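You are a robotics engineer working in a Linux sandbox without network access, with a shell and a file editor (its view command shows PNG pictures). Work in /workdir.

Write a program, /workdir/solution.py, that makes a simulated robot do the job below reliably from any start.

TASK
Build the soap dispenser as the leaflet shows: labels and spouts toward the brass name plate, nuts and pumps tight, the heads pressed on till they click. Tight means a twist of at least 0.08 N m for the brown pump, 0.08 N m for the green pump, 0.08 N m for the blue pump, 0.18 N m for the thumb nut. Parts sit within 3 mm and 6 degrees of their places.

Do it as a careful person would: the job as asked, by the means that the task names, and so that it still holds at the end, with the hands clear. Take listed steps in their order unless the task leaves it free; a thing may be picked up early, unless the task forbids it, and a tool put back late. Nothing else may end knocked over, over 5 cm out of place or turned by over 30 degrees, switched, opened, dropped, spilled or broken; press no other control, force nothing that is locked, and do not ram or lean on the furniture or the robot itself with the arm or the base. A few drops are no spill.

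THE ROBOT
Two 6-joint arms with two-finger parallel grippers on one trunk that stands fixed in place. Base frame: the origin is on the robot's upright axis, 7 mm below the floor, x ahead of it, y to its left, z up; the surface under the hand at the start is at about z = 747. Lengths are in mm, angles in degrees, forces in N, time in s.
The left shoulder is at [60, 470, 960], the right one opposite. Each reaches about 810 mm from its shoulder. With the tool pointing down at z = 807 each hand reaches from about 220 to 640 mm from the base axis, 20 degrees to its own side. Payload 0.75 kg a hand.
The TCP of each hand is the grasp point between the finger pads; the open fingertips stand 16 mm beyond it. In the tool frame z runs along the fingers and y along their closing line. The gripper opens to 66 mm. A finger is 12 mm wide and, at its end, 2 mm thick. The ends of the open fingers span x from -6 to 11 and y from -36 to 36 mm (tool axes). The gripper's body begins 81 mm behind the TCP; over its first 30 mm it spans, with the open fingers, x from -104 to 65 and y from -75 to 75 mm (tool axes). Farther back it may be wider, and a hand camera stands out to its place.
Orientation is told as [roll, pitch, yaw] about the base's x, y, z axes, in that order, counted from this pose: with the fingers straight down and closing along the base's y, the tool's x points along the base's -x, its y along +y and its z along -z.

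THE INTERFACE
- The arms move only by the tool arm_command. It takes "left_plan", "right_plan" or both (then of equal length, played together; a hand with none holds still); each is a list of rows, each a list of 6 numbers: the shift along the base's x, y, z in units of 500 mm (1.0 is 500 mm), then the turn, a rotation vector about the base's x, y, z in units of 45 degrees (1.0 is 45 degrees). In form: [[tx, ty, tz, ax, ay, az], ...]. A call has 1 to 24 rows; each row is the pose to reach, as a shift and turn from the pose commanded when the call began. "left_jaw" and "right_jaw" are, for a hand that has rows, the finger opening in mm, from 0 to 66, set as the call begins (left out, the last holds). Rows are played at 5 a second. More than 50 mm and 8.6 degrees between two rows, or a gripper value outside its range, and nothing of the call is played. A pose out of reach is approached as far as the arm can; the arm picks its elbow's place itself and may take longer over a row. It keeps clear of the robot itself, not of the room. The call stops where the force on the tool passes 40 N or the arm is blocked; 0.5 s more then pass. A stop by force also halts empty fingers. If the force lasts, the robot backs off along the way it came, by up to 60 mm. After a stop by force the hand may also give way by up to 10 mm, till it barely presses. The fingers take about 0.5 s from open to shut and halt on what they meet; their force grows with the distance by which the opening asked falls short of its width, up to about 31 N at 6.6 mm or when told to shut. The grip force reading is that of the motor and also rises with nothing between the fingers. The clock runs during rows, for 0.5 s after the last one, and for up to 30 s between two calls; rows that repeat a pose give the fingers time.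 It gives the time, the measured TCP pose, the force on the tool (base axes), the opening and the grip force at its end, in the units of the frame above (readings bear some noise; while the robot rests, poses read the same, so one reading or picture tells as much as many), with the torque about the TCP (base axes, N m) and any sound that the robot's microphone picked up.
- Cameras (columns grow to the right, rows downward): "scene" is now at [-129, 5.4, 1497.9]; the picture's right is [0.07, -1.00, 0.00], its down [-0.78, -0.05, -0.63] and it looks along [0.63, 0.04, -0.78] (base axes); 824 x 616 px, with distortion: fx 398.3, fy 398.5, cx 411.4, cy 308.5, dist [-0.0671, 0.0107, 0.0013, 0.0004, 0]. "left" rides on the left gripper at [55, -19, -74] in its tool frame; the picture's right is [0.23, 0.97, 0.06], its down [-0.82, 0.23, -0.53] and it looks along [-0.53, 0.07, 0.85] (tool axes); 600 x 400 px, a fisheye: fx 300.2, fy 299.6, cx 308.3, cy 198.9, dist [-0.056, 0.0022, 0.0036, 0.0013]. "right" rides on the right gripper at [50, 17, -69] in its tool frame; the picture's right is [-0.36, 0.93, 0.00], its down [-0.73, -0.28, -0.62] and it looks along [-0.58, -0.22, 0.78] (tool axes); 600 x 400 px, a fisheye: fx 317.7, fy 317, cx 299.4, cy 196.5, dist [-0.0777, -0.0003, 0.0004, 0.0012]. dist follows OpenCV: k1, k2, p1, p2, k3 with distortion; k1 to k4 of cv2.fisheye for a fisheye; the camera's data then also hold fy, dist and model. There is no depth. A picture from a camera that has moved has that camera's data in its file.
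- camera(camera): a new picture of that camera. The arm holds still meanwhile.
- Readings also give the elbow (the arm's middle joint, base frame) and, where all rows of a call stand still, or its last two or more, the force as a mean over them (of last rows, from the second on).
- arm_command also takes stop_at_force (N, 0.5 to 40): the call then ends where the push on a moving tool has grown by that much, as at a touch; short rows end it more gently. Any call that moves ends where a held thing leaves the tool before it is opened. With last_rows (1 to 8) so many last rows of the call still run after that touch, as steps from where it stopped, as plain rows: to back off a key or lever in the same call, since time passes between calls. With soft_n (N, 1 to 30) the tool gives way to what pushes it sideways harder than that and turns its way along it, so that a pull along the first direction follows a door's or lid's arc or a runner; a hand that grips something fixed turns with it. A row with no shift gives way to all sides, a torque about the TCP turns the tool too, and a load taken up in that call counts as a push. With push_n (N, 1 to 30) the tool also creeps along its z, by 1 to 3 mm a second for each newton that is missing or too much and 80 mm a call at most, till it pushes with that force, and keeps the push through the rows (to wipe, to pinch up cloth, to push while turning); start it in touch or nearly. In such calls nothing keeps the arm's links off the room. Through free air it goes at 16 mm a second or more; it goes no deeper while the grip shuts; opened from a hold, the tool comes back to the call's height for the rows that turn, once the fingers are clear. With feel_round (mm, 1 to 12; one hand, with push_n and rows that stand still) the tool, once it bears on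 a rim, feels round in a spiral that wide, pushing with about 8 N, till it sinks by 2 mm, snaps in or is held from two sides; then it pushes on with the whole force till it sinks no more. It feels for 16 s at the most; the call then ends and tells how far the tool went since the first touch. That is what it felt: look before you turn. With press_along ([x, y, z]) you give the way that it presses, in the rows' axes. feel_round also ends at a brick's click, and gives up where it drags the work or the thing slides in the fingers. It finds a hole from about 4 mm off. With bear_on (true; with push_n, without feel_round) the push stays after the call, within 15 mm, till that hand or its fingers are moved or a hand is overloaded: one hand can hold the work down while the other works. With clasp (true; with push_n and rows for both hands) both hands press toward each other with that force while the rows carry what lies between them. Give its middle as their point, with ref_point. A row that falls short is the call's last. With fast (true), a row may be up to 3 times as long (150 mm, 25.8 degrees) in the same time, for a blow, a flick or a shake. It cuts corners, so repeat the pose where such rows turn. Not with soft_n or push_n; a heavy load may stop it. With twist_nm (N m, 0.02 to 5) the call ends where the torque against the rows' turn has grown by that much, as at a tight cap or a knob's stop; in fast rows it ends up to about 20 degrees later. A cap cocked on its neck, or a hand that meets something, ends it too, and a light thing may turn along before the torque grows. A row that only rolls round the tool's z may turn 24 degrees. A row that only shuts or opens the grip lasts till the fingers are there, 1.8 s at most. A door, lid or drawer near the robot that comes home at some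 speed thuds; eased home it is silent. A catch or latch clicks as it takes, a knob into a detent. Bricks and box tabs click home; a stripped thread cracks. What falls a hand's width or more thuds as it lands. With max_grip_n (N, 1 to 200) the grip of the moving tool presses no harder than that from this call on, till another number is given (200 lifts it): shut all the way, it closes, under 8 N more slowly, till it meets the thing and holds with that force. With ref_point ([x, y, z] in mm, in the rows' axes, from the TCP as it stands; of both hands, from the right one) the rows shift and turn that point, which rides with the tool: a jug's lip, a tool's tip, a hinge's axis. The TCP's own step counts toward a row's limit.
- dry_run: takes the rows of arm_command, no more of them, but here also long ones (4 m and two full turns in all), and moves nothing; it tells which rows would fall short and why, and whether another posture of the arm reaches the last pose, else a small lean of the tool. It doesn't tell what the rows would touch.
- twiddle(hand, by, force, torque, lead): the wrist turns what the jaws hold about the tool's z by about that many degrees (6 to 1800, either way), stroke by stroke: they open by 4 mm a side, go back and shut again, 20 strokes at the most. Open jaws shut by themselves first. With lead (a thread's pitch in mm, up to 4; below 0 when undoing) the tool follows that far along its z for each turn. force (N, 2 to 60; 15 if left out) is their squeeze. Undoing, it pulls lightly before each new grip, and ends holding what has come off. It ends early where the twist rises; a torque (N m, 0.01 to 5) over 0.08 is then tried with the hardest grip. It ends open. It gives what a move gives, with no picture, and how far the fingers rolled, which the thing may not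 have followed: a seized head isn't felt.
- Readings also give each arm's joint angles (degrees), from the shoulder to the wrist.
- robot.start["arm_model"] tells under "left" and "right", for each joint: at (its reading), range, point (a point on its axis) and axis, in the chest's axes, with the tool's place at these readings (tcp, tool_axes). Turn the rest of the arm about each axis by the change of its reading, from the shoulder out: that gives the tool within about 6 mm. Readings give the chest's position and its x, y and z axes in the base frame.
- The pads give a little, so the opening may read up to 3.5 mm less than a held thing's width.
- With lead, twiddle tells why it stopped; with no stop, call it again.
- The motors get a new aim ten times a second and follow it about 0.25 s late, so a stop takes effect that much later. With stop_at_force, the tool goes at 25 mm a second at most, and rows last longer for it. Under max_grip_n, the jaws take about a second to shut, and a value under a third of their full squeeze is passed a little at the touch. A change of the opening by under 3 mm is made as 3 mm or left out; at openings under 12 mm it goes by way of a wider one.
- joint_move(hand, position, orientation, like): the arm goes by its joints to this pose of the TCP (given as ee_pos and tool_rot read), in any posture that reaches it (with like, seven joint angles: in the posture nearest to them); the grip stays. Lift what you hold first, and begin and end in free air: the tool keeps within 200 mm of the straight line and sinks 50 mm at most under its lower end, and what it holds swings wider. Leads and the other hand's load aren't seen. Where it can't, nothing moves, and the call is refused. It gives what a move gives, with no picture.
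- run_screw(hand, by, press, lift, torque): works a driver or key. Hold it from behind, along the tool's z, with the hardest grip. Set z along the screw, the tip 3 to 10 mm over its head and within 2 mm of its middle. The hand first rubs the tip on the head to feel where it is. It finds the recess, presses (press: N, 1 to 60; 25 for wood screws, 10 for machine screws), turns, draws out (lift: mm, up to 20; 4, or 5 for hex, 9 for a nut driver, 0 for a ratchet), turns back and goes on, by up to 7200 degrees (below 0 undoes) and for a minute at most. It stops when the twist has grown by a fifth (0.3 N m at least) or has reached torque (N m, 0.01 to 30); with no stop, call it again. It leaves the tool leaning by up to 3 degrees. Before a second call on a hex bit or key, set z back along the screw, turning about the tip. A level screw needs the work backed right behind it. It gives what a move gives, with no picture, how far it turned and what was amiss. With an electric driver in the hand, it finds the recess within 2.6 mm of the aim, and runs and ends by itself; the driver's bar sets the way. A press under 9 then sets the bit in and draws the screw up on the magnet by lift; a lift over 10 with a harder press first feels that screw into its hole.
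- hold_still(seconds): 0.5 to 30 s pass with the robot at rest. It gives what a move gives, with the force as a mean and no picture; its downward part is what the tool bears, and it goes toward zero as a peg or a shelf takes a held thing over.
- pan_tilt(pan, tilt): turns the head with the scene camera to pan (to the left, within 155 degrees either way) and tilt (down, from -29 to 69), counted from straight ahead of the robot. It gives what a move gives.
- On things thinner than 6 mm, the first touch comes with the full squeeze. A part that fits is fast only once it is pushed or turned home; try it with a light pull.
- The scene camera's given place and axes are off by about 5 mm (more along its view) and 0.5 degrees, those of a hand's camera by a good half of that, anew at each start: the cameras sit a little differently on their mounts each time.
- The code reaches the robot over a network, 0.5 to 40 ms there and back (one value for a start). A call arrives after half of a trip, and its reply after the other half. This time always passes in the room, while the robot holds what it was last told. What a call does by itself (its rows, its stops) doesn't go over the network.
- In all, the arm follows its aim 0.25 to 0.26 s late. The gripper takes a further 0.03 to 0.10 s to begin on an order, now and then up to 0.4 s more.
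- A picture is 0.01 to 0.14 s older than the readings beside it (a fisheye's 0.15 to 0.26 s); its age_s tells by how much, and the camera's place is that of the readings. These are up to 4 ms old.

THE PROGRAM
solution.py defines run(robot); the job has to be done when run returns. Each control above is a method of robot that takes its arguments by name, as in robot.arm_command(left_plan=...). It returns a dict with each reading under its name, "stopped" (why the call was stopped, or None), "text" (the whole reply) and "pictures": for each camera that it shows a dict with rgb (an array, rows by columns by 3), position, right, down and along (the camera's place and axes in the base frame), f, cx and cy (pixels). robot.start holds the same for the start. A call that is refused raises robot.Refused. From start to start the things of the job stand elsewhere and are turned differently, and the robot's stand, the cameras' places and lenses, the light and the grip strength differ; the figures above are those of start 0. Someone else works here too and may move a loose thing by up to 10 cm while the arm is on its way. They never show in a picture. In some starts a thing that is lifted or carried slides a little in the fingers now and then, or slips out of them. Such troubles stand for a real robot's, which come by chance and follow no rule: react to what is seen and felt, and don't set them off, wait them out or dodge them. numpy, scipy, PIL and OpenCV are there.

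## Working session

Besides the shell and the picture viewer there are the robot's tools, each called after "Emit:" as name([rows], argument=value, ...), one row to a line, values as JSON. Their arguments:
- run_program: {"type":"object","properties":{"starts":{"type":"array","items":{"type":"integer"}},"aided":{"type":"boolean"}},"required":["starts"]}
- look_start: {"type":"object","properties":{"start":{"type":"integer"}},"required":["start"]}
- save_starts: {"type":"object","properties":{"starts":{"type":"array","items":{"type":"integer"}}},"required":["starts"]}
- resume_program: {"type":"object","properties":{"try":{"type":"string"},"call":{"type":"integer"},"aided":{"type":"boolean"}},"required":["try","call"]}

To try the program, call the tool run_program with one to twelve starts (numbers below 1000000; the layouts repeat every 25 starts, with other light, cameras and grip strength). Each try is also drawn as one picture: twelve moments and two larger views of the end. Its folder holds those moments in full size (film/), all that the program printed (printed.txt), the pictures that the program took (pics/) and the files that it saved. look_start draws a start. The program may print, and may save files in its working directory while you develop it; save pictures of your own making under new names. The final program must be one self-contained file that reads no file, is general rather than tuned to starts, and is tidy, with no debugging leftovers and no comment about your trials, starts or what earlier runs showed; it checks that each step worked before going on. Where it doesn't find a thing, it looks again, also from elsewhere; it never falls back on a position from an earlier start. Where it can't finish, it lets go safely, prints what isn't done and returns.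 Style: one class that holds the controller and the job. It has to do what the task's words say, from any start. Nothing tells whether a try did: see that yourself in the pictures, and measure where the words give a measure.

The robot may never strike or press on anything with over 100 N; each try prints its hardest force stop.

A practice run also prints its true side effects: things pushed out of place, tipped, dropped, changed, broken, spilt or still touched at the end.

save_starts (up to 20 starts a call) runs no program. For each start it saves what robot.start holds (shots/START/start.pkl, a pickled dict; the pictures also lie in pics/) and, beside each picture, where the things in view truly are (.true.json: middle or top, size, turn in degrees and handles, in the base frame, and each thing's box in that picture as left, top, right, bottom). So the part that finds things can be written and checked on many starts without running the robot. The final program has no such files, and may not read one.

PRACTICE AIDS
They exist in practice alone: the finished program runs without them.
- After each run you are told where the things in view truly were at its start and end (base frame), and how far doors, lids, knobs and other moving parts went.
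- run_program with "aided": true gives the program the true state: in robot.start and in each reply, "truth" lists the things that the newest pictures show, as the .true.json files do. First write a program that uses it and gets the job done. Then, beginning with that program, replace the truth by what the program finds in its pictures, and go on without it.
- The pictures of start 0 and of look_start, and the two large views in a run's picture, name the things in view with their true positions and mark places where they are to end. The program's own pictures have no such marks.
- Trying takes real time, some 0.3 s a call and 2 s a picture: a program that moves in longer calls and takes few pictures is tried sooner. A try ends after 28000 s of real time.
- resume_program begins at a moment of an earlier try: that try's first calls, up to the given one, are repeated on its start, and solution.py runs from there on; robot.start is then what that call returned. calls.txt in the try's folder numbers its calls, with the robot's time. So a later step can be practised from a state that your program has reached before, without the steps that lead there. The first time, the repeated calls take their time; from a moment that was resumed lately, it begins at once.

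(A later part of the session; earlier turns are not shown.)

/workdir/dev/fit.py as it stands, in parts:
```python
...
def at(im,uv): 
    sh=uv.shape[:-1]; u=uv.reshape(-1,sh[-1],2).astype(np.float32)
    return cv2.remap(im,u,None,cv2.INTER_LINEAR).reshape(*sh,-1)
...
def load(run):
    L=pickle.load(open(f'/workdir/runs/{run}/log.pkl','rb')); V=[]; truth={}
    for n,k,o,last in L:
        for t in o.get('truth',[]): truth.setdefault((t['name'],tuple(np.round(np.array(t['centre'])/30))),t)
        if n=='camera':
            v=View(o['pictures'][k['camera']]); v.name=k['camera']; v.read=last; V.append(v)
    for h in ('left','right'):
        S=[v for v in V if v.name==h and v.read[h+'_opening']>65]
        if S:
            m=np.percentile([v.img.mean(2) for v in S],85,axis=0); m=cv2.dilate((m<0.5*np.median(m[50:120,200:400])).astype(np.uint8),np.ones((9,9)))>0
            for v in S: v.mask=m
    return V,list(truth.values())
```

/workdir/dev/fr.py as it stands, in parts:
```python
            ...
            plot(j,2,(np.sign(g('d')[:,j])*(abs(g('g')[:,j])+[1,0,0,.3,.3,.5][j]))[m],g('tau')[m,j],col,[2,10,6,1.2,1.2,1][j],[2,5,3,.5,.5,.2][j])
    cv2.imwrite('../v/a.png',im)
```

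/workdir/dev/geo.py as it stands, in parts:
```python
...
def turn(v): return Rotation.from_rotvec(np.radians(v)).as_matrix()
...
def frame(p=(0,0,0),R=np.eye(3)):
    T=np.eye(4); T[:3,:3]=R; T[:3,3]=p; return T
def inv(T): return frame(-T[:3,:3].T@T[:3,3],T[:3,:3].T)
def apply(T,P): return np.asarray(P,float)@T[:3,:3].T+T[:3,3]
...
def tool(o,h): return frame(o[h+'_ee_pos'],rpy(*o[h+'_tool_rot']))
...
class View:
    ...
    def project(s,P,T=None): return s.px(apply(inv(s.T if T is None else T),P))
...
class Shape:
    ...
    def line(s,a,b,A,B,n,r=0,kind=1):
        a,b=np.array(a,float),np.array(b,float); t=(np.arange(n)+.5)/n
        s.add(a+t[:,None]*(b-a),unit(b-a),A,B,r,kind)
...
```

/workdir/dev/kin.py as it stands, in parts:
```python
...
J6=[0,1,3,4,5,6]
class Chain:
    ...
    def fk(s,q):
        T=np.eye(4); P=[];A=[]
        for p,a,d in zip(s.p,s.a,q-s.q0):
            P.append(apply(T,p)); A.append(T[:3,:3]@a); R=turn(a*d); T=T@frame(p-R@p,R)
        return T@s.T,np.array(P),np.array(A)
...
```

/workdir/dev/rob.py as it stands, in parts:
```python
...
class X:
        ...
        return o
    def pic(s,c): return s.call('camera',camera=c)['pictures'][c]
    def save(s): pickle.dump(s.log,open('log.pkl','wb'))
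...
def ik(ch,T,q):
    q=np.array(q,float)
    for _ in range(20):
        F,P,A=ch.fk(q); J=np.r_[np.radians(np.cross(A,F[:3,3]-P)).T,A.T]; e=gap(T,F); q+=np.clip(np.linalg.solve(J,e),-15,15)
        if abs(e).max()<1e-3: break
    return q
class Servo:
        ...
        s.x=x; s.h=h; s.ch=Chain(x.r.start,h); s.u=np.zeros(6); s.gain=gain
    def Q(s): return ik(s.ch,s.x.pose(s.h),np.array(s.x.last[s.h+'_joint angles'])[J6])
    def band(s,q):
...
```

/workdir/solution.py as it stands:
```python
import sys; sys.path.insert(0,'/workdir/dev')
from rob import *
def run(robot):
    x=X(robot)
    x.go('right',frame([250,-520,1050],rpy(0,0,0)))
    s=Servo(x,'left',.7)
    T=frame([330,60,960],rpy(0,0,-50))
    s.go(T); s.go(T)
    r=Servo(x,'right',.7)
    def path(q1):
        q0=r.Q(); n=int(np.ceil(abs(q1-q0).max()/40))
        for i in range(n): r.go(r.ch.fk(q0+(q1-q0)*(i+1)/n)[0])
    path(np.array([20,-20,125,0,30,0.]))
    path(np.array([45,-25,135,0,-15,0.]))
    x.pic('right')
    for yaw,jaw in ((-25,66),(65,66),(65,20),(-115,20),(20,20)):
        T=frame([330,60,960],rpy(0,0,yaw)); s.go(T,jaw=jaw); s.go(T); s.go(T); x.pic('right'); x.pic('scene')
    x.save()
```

View /workdir/v/a.png

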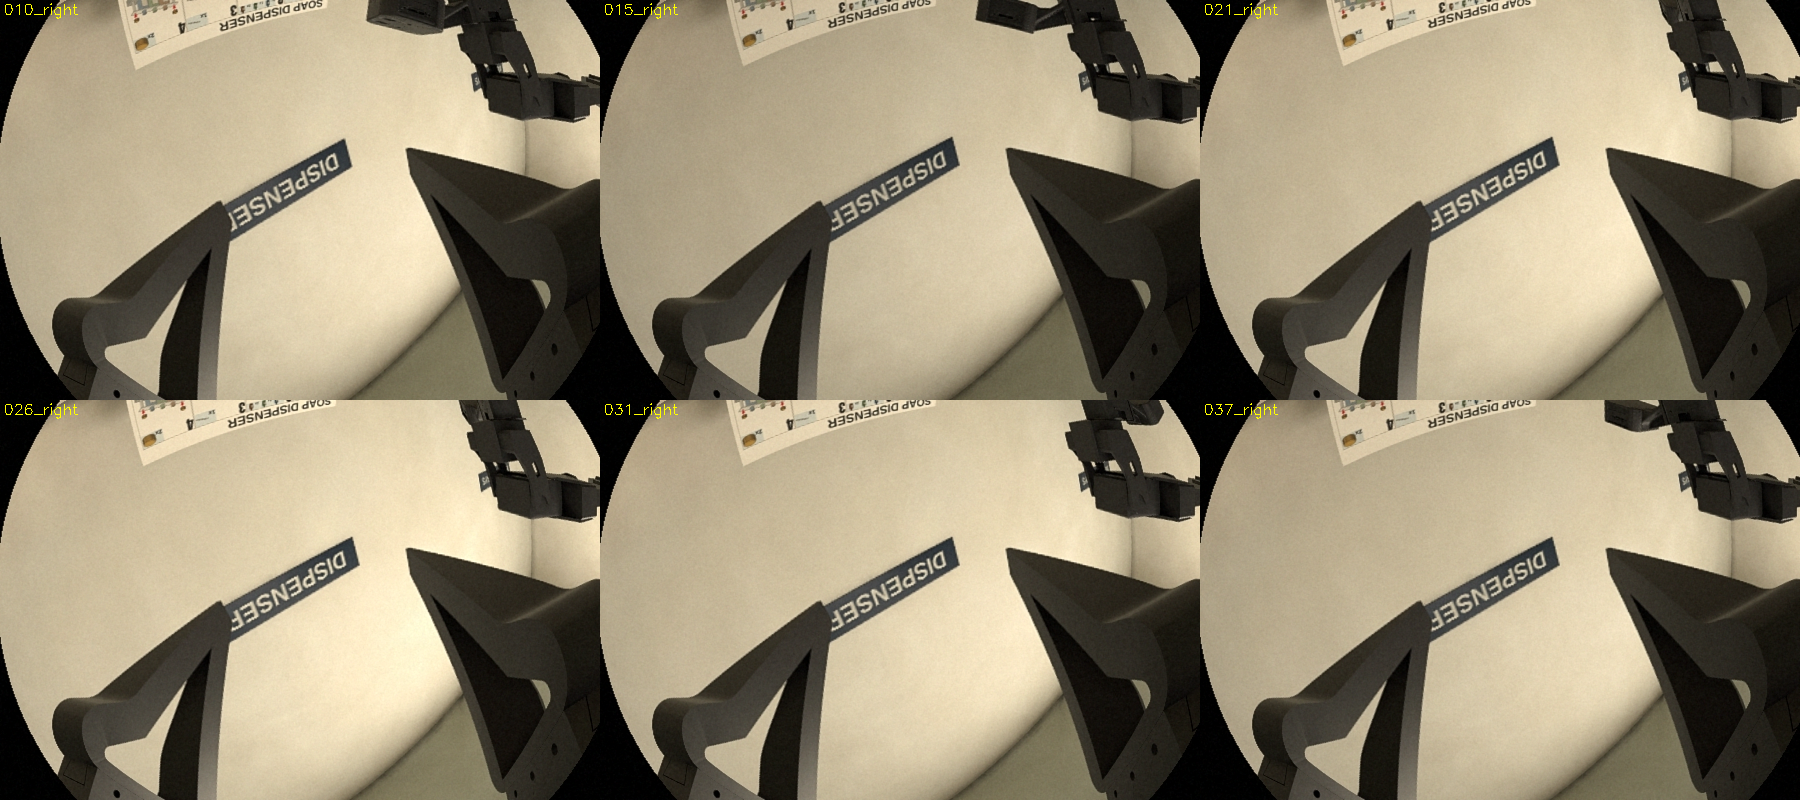

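```bash
cd /workdir; python3 - <<'E'
s=open('solution.py').read()
s=s.replace("path(np.array([45,-25,135,0,-15,0.]))","path(np.array([58,-25,140,0,15,0.]))").replace("[330,60,960]","[330,10,930]").replace("((-25,66),(65,66),(65,20),(-115,20),(20,20))","((-25,66),(65,66),(65,20),(-115,20),(-205,20),(-25,0))")
open('solution.py','w').write(s)
E
```

```text
(no output)
```

Emit:
run_program(starts=[4])

```text
start 4: the program ran to its end; ended at 46 s after 37 calls; force stops 0; side effects: none; picture: runs/011_start4/film.png
truly, at the start (base frame, mm): dispenser base middle [355.0, 68.0, 809.0], turned 6.0 degrees; brown bottle middle [396.0, 344.0, 809.0], turned 18.0 degrees; green bottle middle [338.0, 438.0, 809.0], turned -62.0 degrees; blue bottle middle [497.0, 348.0, 809.0], turned 143.0 degrees; lock bar middle [317.0, 257.0, 765.0], turned 113.0 degrees; brown pump middle [601.0, -203.0, 764.0], turned -94.0 degrees; brown pump head middle [372.0, -318.0, 758.0], turned 83.0 degrees; green pump middle [350.0, -43.0, 764.0], turned 161.0 degrees; green pump head middle [480.0, -380.0, 758.0], turned -99.0 degrees; blue pump middle [466.0, -285.0, 764.0], turned -7.0 degrees; blue pump head middle [552.0, -56.0, 758.0], turned -166.0 degrees; thumb nut middle [346.0, -174.0, 756.0], turned 49.0 degrees; thumb nut middle [228.0, 199.0, 756.0], turned 70.0 degrees; bar rest middle [321.0, 256.0, 755.0], turned -83.0 degrees; pump stand middle [550.0, -161.0, 803.0], turned -32.0 degrees; leaflet middle [728.0, 102.0, 881.0], turned -78.0 degrees
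truly, at the end (base frame, mm): dispenser base middle [355.0, 68.0, 809.0], turned 6.0 degrees; brown bottle middle [396.0, 344.0, 809.0], turned 18.0 degrees; green bottle middle [338.0, 438.0, 809.0], turned -62.0 degrees; blue bottle middle [497.0, 348.0, 809.0], turned 143.0 degrees; lock bar middle [317.0, 257.0, 765.0], turned 113.0 degrees; brown pump middle [601.0, -203.0, 764.0], turned -94.0 degrees; brown pump head middle [372.0, -318.0, 758.0], turned 83.0 degrees; green pump middle [350.0, -43.0, 764.0], turned 161.0 degrees; green pump head middle [480.0, -380.0, 758.0], turned -99.0 degrees; blue pump middle [466.0, -285.0, 764.0], turned -7.0 degrees; blue pump head middle [552.0, -56.0, 758.0], turned -166.0 degrees; thumb nut middle [346.0, -174.0, 756.0], turned 49.0 degrees; thumb nut middle [228.0, 199.0, 756.0], turned 70.0 degrees; pump stand middle [550.0, -161.0, 803.0], turned -32.0 degrees; bar rest middle [321.0, 256.0, 755.0], turned -83.0 degrees; leaflet middle [728.0, 102.0, 881.0], turned -78.0 degrees
```

```bash
cd /workdir/dev; cat > t3.py <<'E'
from fit import *
from rob import *
import glob
run=sorted(glob.glob('../runs/*'))[-1]
L=pickle.load(open(run+'/log.pkl','rb')); ch={h:Chain(L[0][2],h) for h in('left','right')}
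OFF={'left':np.array([1.26,0.15,-0.24,-2.58,-0.46,-0.67]),'right':np.array([0.91,-0.23,0.63,-1.56,-1.48,0.24])}
def true(o,h): return ch[h].fk(ik(ch[h],tool(o,h),np.array(o[h+'_joint angles'])[J6])+OFF[h])[0]
ims=[]
for n,k,o,last in L:
    if n=='camera' and k['camera']=='right':
        v=View(o['pictures']['right']); v.T=true(last,'right')@inv(tool(last,'right'))@v.T@frame([1.67,-2.11,-3.45],turn([0,.3,.15])); T=true(last,'left')
        # orthographic resample on the tool plane facing the camera
        e=apply(inv(T),v.T[:3,3]); a=0 if abs(e[1])>abs(e[0]) else 1
        u,w=np.meshgrid(np.arange(-125,125,.42),np.arange(-260,30,.42)); P=np.zeros(u.shape+(3,)); P[...,a]=u; P[...,2]=w
        im=at(v.rgb[...,::-1].astype(np.float32),v.project(apply(T,P))); im=(255*(im/255)**.55).astype(np.uint8)
        for g in range(-120,125,20): cv2.line(im,(int((g+125)/.42),0),(int((g+125)/.42),999),(0,0,255) if g==0 else (255,120,0),1); cv2.putText(im,str(g),(int((g+125)/.42),12),0,.4,(0,0,255))
        for g in range(-240,30,20): cv2.line(im,(0,int((g+260)/.42)),(999,int((g+260)/.42)),(0,0,255) if g==0 else (255,120,0),1); cv2.putText(im,str(g),(0,int((g+260)/.42)),0,.4,(0,0,255))
        cv2.putText(im,'xy'[a]+str(e.round())+str(last['left_opening']),(100,40),0,.6,(0,0,255),2); ims.append(im)
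cv2.imwrite('../v/a.png',np.vstack([np.hstack(ims[1:4]),np.hstack(ims[4:7])]))
E
python3 t3.py
```

```text
(no output)
```

View /workdir/v/a.png

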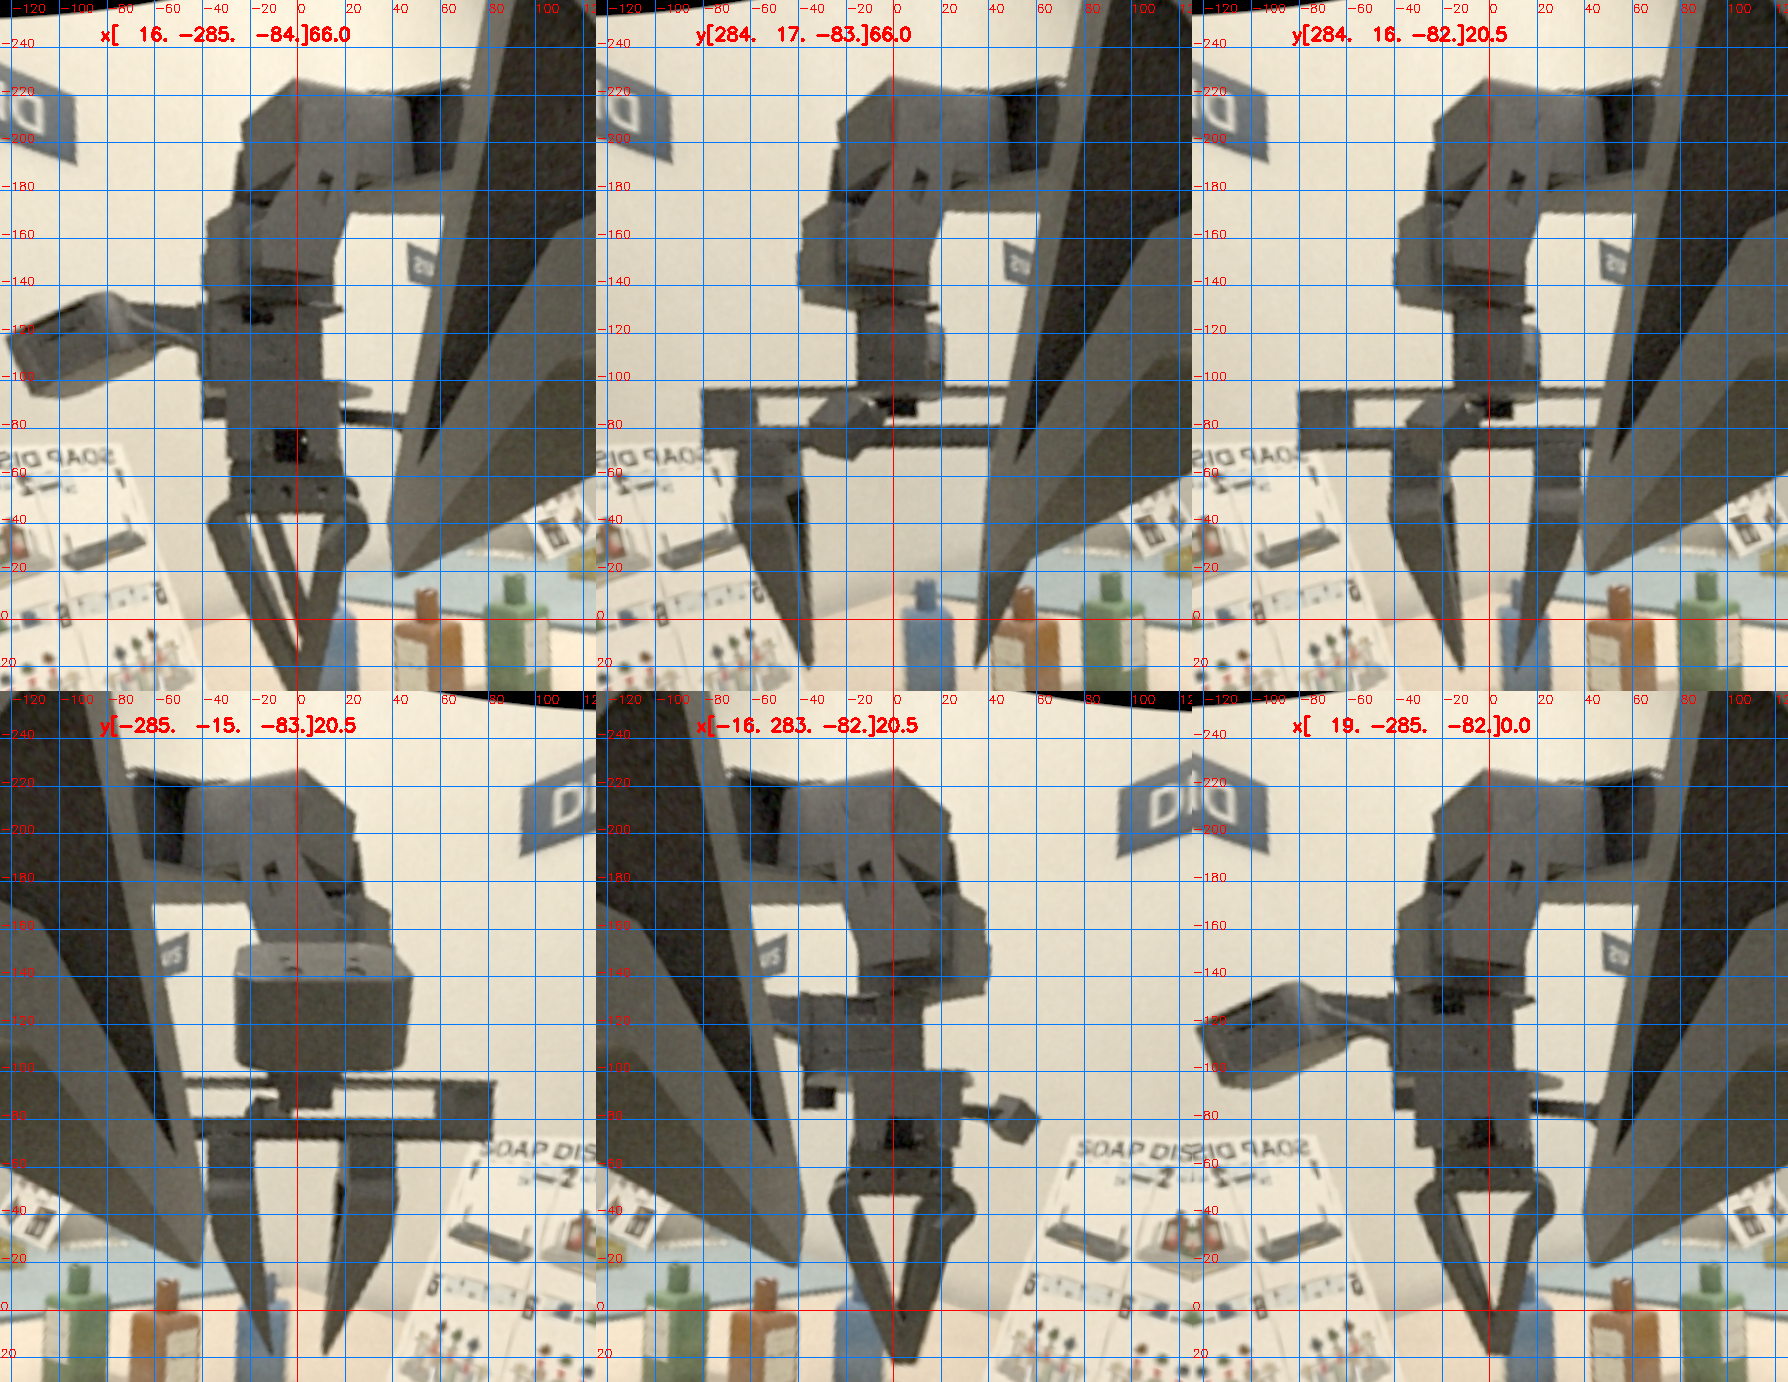

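```bash
cd /workdir && ls -la . dev && cat dev/geo.py
```

```text
.:
total 56
drwxr-xr-x  8 agent agent 4096 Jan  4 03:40 .
drwxr-xr-x 22 root  root  4096 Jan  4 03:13 ..
-rw-r--r--  1 agent agent  568 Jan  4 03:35 cams.py
-rw-r--r--  1 agent agent  245 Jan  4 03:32 crop.py
drwxr-xr-x  3 agent agent 4096 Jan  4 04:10 dev
-rw-r--r--  1 agent agent  634 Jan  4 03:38 mont.py
drwxr-xr-x  2 agent agent 4096 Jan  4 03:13 pics
drwxr-xr-x 13 agent agent 4096 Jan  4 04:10 runs
drwxr-xr-x 30 agent agent 4096 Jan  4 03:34 shots
-rw-r--r--  1 agent agent  693 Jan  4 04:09 solution.py
drwxr-xr-x  3 agent agent 4096 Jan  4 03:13 start0
-rw-r--r--  1 agent agent  796 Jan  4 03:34 tab.py
drwxr-xr-x  2 agent agent 4096 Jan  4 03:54 v

dev:
total 320
drwxr-xr-x 3 agent agent   4096 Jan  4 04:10 .
drwxr-xr-x 8 agent agent   4096 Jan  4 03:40 ..
drwxr-xr-x 2 agent agent   4096 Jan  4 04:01 __pycache__
-rw-r--r-- 1 agent agent   3524 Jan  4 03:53 ba.py
-rw-r--r-- 1 agent agent 261808 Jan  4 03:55 cams.pkl
-rw-r--r-- 1 agent agent   2777 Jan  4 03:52 fit.py
-rw-r--r-- 1 agent agent   2072 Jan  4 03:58 fr.py
-rw-r--r-- 1 agent agent   4823 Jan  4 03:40 geo.py
-rw-r--r-- 1 agent agent   2234 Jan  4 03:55 kin.py
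-rw-r--r-- 1 agent agent   4294 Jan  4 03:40 models.py
-rw-r--r-- 1 agent agent   1379 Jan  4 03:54 par.json
-rw-r--r-- 1 agent agent   2558 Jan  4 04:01 rob.py
-rw-r--r-- 1 agent agent    580 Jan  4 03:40 t1.py
-rw-r--r-- 1 agent agent    721 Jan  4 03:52 t2.py
-rw-r--r-- 1 agent agent   1563 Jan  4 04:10 t3.py
import numpy as np, cv2
from scipy.spatial.transform import Rotation
np.set_printoptions(precision=2,suppress=True,linewidth=200)
DOWN=np.diag([-1.,1,-1]); EX,EY,EZ=np.eye(3)
def unit(v): v=np.asarray(v,float); return v/np.maximum(np.linalg.norm(v,axis=-1,keepdims=True),1e-9)
def turn(v): return Rotation.from_rotvec(np.radians(v)).as_matrix()
def rotvec(R): return np.degrees(Rotation.from_matrix(R[:3,:3]).as_rotvec())
def frame(p=(0,0,0),R=np.eye(3)):
    T=np.eye(4); T[:3,:3]=R; T[:3,3]=p; return T
def inv(T): return frame(-T[:3,:3].T@T[:3,3],T[:3,:3].T)
def apply(T,P): return np.asarray(P,float)@T[:3,:3].T+T[:3,3]
def rpy(r,p,y): return Rotation.from_euler('xyz',[r,p,y],degrees=True).as_matrix()@DOWN
def upright(x,y,z,yaw): return frame((x,y,z),turn(EZ*yaw))
def tool(o,h): return frame(o[h+'_ee_pos'],rpy(*o[h+'_tool_rot']))
def nudge(T,d): return frame(T[:3,3]+d[:3],turn(d[3:])@T[:3,:3])
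def gap(A,B): return np.r_[A[:3,3]-B[:3,3],rotvec(A[:3,:3]@B[:3,:3].T)]
class View:
    def __init__(s,pic):
        s.rgb=pic['rgb']; s.f=np.array([pic['f'],pic['fy']]); s.c=np.array([pic['cx'],pic['cy']]); s.k=np.array(pic['dist']); s.fish=pic['model']=='fisheye'
        R=np.array([pic['right'],pic['down'],pic['along']]).T; u,_,v=np.linalg.svd(R)
        s.T=frame(pic['position'],u@v); s.T0=s.T.copy()
        s.img=cv2.GaussianBlur(s.rgb.astype(np.float32),(0,0),0.7); s.h,s.w=s.rgb.shape[:2]
    def px(s,Q):
        k=s.k
        if s.fish:
            r=np.maximum(np.hypot(Q[...,0],Q[...,1]),1e-9); t=np.arctan2(r,Q[...,2]); t2=np.minimum(t*t,2.)
            d=t*(1+t2*(k[0]+t2*(k[1]+t2*(k[2]+t2*k[3]))))
            return Q[...,:2]*(d/r)[...,None]*s.f+s.c
        z=np.maximum(Q[...,2],1.); x,y=Q[...,0]/z,Q[...,1]/z; r2=np.minimum(x*x+y*y,2.5); d=1+r2*(k[0]+r2*(k[1]+r2*k[4]))
        return np.stack([x*d+2*k[2]*x*y+k[3]*(r2+2*x*x),y*d+k[2]*(r2+2*y*y)+2*k[3]*x*y],-1)*s.f+s.c
    def project(s,P,T=None): return s.px(apply(inv(s.T if T is None else T),P))
    def rays(s,uv):
        uv=np.asarray(uv,float).reshape(-1,1,2); K=np.array([[s.f[0],0,s.c[0]],[0,s.f[1],s.c[1]],[0,0,1]])
        xy=(cv2.fisheye.undistortPoints(uv,K,s.k) if s.fish else cv2.undistortPoints(uv,K,s.k))[:,0]
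        return unit(np.c_[xy,np.ones(len(xy))])@s.T[:3,:3].T
    def on_plane(s,uv,z):
        d=s.rays(uv); return s.T[:3,3]+d*((z-s.T[2,3])/d[:,2:])
class Shape:
    def __init__(s): s.rows=[]; s.boxes=[]; s.cyls=[]
    def add(s,P,T,A,B,r,kind):
        n=len(P); s.rows.append(np.c_[P,np.broadcast_to(T,(n,3)),np.broadcast_to(A,(n,3)),np.broadcast_to(B,(n,3)),np.broadcast_to(r,n),np.full(n,kind)])
    def line(s,a,b,A,B,n,r=0,kind=1):
        a,b=np.array(a,float),np.array(b,float); t=(np.arange(n)+.5)/n
        s.add(a+t[:,None]*(b-a),unit(b-a),A,B,r,kind)
    def box(s,lo,hi,n,r=0,kind=1):
        s.boxes.append(np.array([lo,hi],float)+[[.4*r],[-.4*r]]); c=np.array([lo,hi],float)+[[r],[-r]]; E=np.eye(3)
        for i in range(3):
            j,k=(i+1)%3,(i+2)%3
            for u in (0,1):
                for v in (0,1):
                    if n[i]:
                        a=c[0].copy(); a[j]=c[u,j]; a[k]=c[v,k]; b=a.copy(); b[i]=c[1,i]
                        s.line(a,b,E[j]*(2*u-1),E[k]*(2*v-1),n[i],r,kind)
    def rim(s,c,R,up,n,r=0,kind=1,hole=False):
        a=(np.arange(n)+.5)*2*np.pi/n; o=np.c_[np.cos(a),np.sin(a),0*a]
        s.add(np.array(c,float)+o*(R-r)-EZ*up*r,np.cross(EZ,o),EZ*up,-o if hole else o,r,2 if hole else kind)
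    def tube(s,x,y,z0,z1,r0,r1,n,solid=True):
        t=(np.arange(n)+.5)/n; P=np.c_[0*t+x,0*t+y,z0+t*(z1-z0)]
        for k in (3,4): s.add(P,EZ,EX,EY,r0+t*(r1-r0),k)
        if solid: s.cyls.append((x,y,min(z0,z1),max(z0,z1),min(r0,r1)))
    def done(s): s.E=np.vstack(s.rows); return s
    def outline(s,eye):
        E=s.E; P,T,A,B,r,kind=E[:,:3],E[:,3:6],E[:,6:9],E[:,9:12],E[:,12],E[:,13]
        v=unit(eye-P); a,b=(A*v).sum(1),(B*v).sum(1); n=unit(np.cross(T,v))
        sg=np.where(kind>=3,7-2*kind,np.sign(((A+B)*n).sum(1))); n=n*sg[:,None]
        ok=(kind>=3)|((kind<2)&(a*b<0))|((kind==1)&(a>0)&(b>0))|((kind==2)&(a>.08))
        sil=(kind>=3)|((kind<2)&(a*b<0))
        return P+n*r[:,None],T,n,ok,sil
    def hides(s,eye,P,grow=-.6):
        d=P-eye; d=np.where(abs(d)<1e-9,1e-9,d); out=np.zeros(len(P),bool)
        for lo,hi in s.boxes:
            a,b=(lo-grow-eye)/d,(hi+grow-eye)/d; t0=np.minimum(a,b).max(1); t1=np.maximum(a,b).min(1)
            out|=(t0<t1)&(t0<1)&(t1>0)
        for x,y,z0,z1,r in s.cyls:
            e=eye[:2]-(x,y); A=(d[:,:2]**2).sum(1); B=d[:,:2]@e/A; D=B*B-(e@e-(r+grow)**2)/A; q=np.sqrt(np.maximum(D,0))
            a,b=(z0-grow-eye[2])/d[:,2],(z1+grow-eye[2])/d[:,2]
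            t0=np.maximum(-B-q,np.minimum(a,b)); t1=np.minimum(-B+q,np.maximum(a,b))
            out|=(D>0)&(t0<t1)&(t0<1)&(t1>0)
        return out
```

```bash
cd /workdir && cat dev/models.py dev/par.json dev/fit.py
```

```text
from geo import *
PAR=dict(bH=30.,bL=135.,bW=39.,pk=25.,pitch=60.,post=118.,postR=7.,postH=104.,studR=3.5,studH=122.,
 bo=24.,boR=5.,boH=98.,neckR=12.,neckI=9.,boT=122.,
 barL=132.,barW=20.,barT=6.,barHole=14.,barPitch=60.,barPost=118.,barSm=4.,
 nutR=13.,nutH=16.,nutr=1.5, hR=12.5,hH=20.,hr=2.,spL=35.5,spW=4.5,spZ0=11.,spZ1=19.,
 cR=16.,cH=19.,cr=1.5,chR=7.,chH=7.,stR=3.5,top=36.,pbR=6.,pbL=13.,pcL=21.,tuR=2.3,tuL=98.,
 sL=103.,sW=20.,sH=110.,sT=10.,sleg=12.,sF=45.,sFT=10.,sFW=12.,sP=60.,sHole=8.,slegX=90.,sTL=96.)
def build(p):
    g=type('P',(),p); M={}
    s=Shape(); s.box((-g.bL,-g.bW,0),(g.bL,g.bW,g.bH),(30,10,4))
    for c in (-g.pitch,0,g.pitch):
        for d in (-1,1):
            s.line((c-g.pk,d*g.pk,g.bH),(c+g.pk,d*g.pk,g.bH),EZ,-d*EY,7,kind=2); s.line((c+d*g.pk,-g.pk,g.bH),(c+d*g.pk,g.pk,g.bH),EZ,-d*EX,7,kind=2)
    for x in (-g.post,g.post):
        s.tube(x,0,g.bH+8,g.postH,g.postR,g.postR,8); s.rim((x,0,g.postH),g.postR,1,12); s.tube(x,0,g.postH+3,g.studH,g.studR,g.studR,4); s.rim((x,0,g.studH),g.studR,1,8,kind=0)
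    M['base']=s.done()
    s=Shape(); s.box((-g.bo,-g.bo,0),(g.bo,g.bo,g.boH),(7,7,12),g.boR,0); s.tube(0,0,g.boH+3,g.boT,g.neckR,g.neckR,5); s.rim((0,0,g.boT),g.neckR,1,24,kind=0); s.rim((0,0,g.boT),g.neckI,1,20,hole=True)
    M['bottle']=s.done()
    s=Shape(); s.box((-g.barL,-g.barW,0),(g.barL,g.barW,g.barT),(30,6,0),kind=0)
    for x in (-g.barPitch,0,g.barPitch): s.rim((x,0,g.barT),g.barHole,1,20,hole=True)
    for x in (-g.barPost,g.barPost): s.rim((x,0,g.barT),g.barSm,1,10,hole=True)
    M['bar']=s.done()
    s=Shape(); s.tube(0,0,1,g.nutH-1,g.nutR,g.nutR,4); s.rim((0,0,g.nutH),g.nutR,1,32,g.nutr,0); s.rim((0,0,0),g.nutR,-1,32,.5,0)
    M['nut']=s.done()
    s=Shape(); s.tube(0,0,1,g.hH-2,g.hR,g.hR,4); s.rim((0,0,g.hH),g.hR,1,32,g.hr,0); s.rim((0,0,0),g.hR,-1,32,.5,0); s.box((-g.spW,-g.spL,g.spZ0),(g.spW,-10,g.spZ1),(3,8,2),1.5,0)
    M['head']=s.done()
    s=Shape(); s.tube(0,0,1,g.cH-1,g.cR,g.cR,5); s.rim((0,0,g.cH),g.cR,1,32,g.cr,0); s.rim((0,0,0),g.cR,-1,32,.5,0)
    s.tube(0,0,g.cH,g.cH+g.chH,g.chR,g.chR,3); s.rim((0,0,g.cH+g.chH),g.chR,1,16,kind=0); s.tube(0,0,g.cH+g.chH,g.top-1,g.stR,g.stR,3); s.rim((0,0,g.top),g.stR,1,10,1,0)
    s.tube(0,0,0,-g.pbL,g.pbR,g.pbR,4); s.tube(0,0,-g.pbL,-g.pcL,g.pbR,g.tuR,3); s.tube(0,0,-g.pcL,-g.tuL+1,g.tuR,g.tuR,14); s.rim((0,0,-g.tuL),g.tuR,-1,8,.5,0)
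    M['pump']=s.done()
    s=Shape(); s.box((-g.sTL,-g.sW,g.sH-g.sT),(g.sTL,g.sW,g.sH),(20,5,2))
    for d in (-1,1):
        s.box((d*g.slegX-g.sleg/2,-g.sW,g.sFT),(d*g.slegX+g.sleg/2,g.sW,g.sH-g.sT),(0,0,9)); s.box((d*g.slegX-g.sFW,-g.sF,0),(d*g.slegX+g.sFW,g.sF,g.sFT),(3,9,1))
    for x in (-g.sP,0,g.sP): s.rim((x,0,g.sH),g.sHole,1,14,hole=True)
    M['stand']=s.done()
    return M
def kind(n):
    for k,v in [('base','base'),('bottle','bottle'),('lock','bar'),('nut','nut'),('head','head'),('stand','stand'),('pump','pump')]:
        if k in n: return v
def true_pose(t,g=PAR):
    k=kind(t['name']); c=np.array(t['centre']); z=c[2]-t['size'][2]/2
    if k=='pump' and t['tilt']>45:
        a=np.radians(t['yaw']); d=np.array([np.cos(a),np.sin(a),0]); R=np.c_[EZ,np.cross(-d,EZ),-d]
        return frame(c+d*(g['top']-67),R)
    if k=='head': return upright(c[0],c[1],z,t['yaw'])@frame((0,11.5,0))
    return upright(c[0],c[1],z,t['yaw'])
def samples(v,things,i,T=None):
    T=v.T if T is None else T
    sh,X=things[i]; eye=apply(inv(X),T[:3,3]); P,Tg,n,ok,sil=sh.outline(eye); idx=np.nonzero(ok)[0]; W=apply(X,P[idx]); h=np.zeros(len(idx),bool)
    for j,(s2,X2) in enumerate(things):
        I=inv(X2); h|=s2.hides(apply(I,T[:3,3]),apply(I,W),-.6 if j==i else .5)
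    idx=idx[~h]; W=W[~h]; uv=v.project(W,T); t=unit(v.project(W+Tg[idx]@X[:3,:3].T*.5,T)-uv); N=np.c_[-t[:,1],t[:,0]]
    k=(uv[:,0]>4)&(uv[:,1]>4)&(uv[:,0]<v.w-5)&(uv[:,1]<v.h-5)
    if v.fish: k&=np.linalg.norm(uv-(300,200),axis=1)<290
    if getattr(v,'mask',None) is not None: k[k]&=~v.mask[uv[k,1].astype(int),uv[k,0].astype(int)]
    return idx[k],W[k],uv[k],N[k]
def draw(v,things,S=2,col=(0,255,255)):
    im=cv2.resize(v.rgb[...,::-1],None,fx=S,fy=S,interpolation=cv2.INTER_CUBIC)
    for i in range(len(things)):
        for p in samples(v,things,i)[2]: cv2.circle(im,tuple(((p+.5)*S*16-8).astype(int)),14,col,-1,cv2.LINE_AA,4)
    return im
{"bH": 35.203664696505975, "bL": 135.0, "bW": 39.0, "pk": 24.85928785316787, "pitch": 62.06118804156985, "post": 116.10536565939506, "postR": 6.868708331046006, "postH": 107.40079664279368, "studR": 1.542173605692182, "studH": 122.0, "bo": 23.001232728152385, "boR": 3.1063322167872673, "boH": 92.85748881990409, "neckR": 10.308141970814702, "neckI": 8.302839279114957, "boT": 122.0, "barL": 132.0, "barW": 20.0, "barT": 6.0, "barHole": 12.447014596791906, "barPitch": 62.01128073552091, "barPost": 116.0411188595595, "barSm": 3.606096139188469, "nutR": 13.057253726003633, "nutH": 16.0, "nutr": 3.5052416451537143, "hR": 11.96382117803156, "hH": 20.0, "hr": 2.115452577208325, "spL": 35.79597419975798, "spW": 3.9144946686802435, "spZ0": 12.292794004887181, "spZ1": 18.94813800517214, "cR": 16.007347091138953, "cH": 17.813322432009283, "cr": 1.7198942419348073, "chR": 7.5732189007960455, "chH": 7.333301085390802, "stR": 3.2170653324723832, "top": 35.34472096765304, "pbR": 5.657166259787738, "pbL": 12.823116912667022, "pcL": 20.834360559941462, "tuR": 1.842352262646515, "tuL": 97.43806281633607, "sL": 103.0, "sW": 24.04212395231706, "sH": 110.0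, "sT": 7.769153509598097, "sleg": 11.287980457805876, "sF": 45.0, "sFT": 11.176303371858749, "sFW": 13.989578226261237, "sP": 60.108991567820674, "sHole": 8.257683429370118, "slegX": 89.03501401034245, "sTL": 95.12031297211671}from models import *
import pickle
def tensor(v,sig):
    if not hasattr(v,'J'):
        gx=cv2.Sobel(v.img,-1,1,0)/8; gy=cv2.Sobel(v.img,-1,0,1)/8
        a,b,c=(gx*gx).sum(2),(gy*gy).sum(2),(gx*gy).sum(2)
        v.J=np.dstack([a-b,2*c])/(a+b+40)[...,None]
        if getattr(v,'mask',None) is not None: v.J[v.mask]=0
    return cv2.GaussianBlur(v.J,(0,0),sig)
def at(im,uv): 
    sh=uv.shape[:-1]; u=uv.reshape(-1,sh[-1],2).astype(np.float32)
    return cv2.remap(im,u,None,cv2.INTER_LINEAR).reshape(*sh,-1)
def coarse(v,things,span=5,step=1.):
    S=[samples(v,things,i) for i in range(len(things))]; W=np.vstack([s[1] for s in S]); N=np.vstack([s[3] for s in S])
    Q=apply(inv(v.T),W); O=np.c_[N[:,0]**2-N[:,1]**2,2*N[:,0]*N[:,1]]; J=tensor(v,3.)
    g=np.arange(-span,span+.01,step); G=np.stack(np.meshgrid(g,g,g[::2] if step<1.1 else g),-1).reshape(-1,3)
    sc=np.array([(at(J,v.px(Q@turn(w))[None])[0]*O).sum() for w in G])
    b=G[sc.argmax()]; v.T=v.T@frame(R=turn(b)); return sc.max()/len(W)
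def match(v,uv,N,sig):
    K=int(np.ceil(2.5*sig))+2; d=np.arange(-K,K+.01,.5)
    C=at(v.img,uv[:,None]+N[:,None]*d[None,:,None]); g=np.linalg.norm(C[:,2:]-C[:,:-2],axis=2); d=d[1:-1]
    m=g[:,1:-1]; pk=(m>g[:,:-2])&(m>=g[:,2:]); off=.25*(g[:,:-2]-g[:,2:])/np.minimum(g[:,:-2]-2*m+g[:,2:],-1e-6); D=d[1:-1]+np.clip(off,-.5,.5)
    w=pk*(m**2/(m**2+8**2))**2*np.sqrt(m/20)*np.exp(-.5*(D/sig)**2); s=w.sum(1)
    return (w*D).sum(1)/(s+1e-9),s/(s+.15)
def jac(v,W,uv,N):
    Q=apply(inv(v.T),W); return np.stack([((v.px(Q+.1*v.T[i,:3])-uv)*N).sum(1)*10 for i in range(3)],1)
def j6(G,W,o): return np.c_[G,np.radians(np.cross(W-o,G))]
def fit_cam(v,things,sigs=(4,3,2,2,1.2,1.2),prior=(8,8,8,4,4,4)):
    for sig in sigs:
        H=np.diag(1/np.array(prior,float)**2); b=H@gap(v.T0,v.T); q=[]
        for i in range(len(things)):
            idx,W,uv,N=samples(v,things,i)
            if len(idx)<4: continue
            d,w=match(v,uv,N,sig); J=-j6(jac(v,W,uv,N),W,v.T[:3,3]); H+=(J.T*w)@J; b+=(J.T*w)@d; q.append(w)
        v.T=nudge(v.T,np.linalg.solve(H,b))
    return np.concatenate(q).mean()
def load(run):
    L=pickle.load(open(f'/workdir/runs/{run}/log.pkl','rb')); V=[]; truth={}
    for n,k,o,last in L:
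        for t in o.get('truth',[]): truth.setdefault((t['name'],tuple(np.round(np.array(t['centre'])/30))),t)
        if n=='camera':
            v=View(o['pictures'][k['camera']]); v.name=k['camera']; v.read=last; V.append(v)
    for h in ('left','right'):
        S=[v for v in V if v.name==h and v.read[h+'_opening']>65]
        if S:
            m=np.percentile([v.img.mean(2) for v in S],85,axis=0); m=cv2.dilate((m<0.5*np.median(m[50:120,200:400])).astype(np.uint8),np.ones((9,9)))>0
            for v in S: v.mask=m
    return V,list(truth.values())
```

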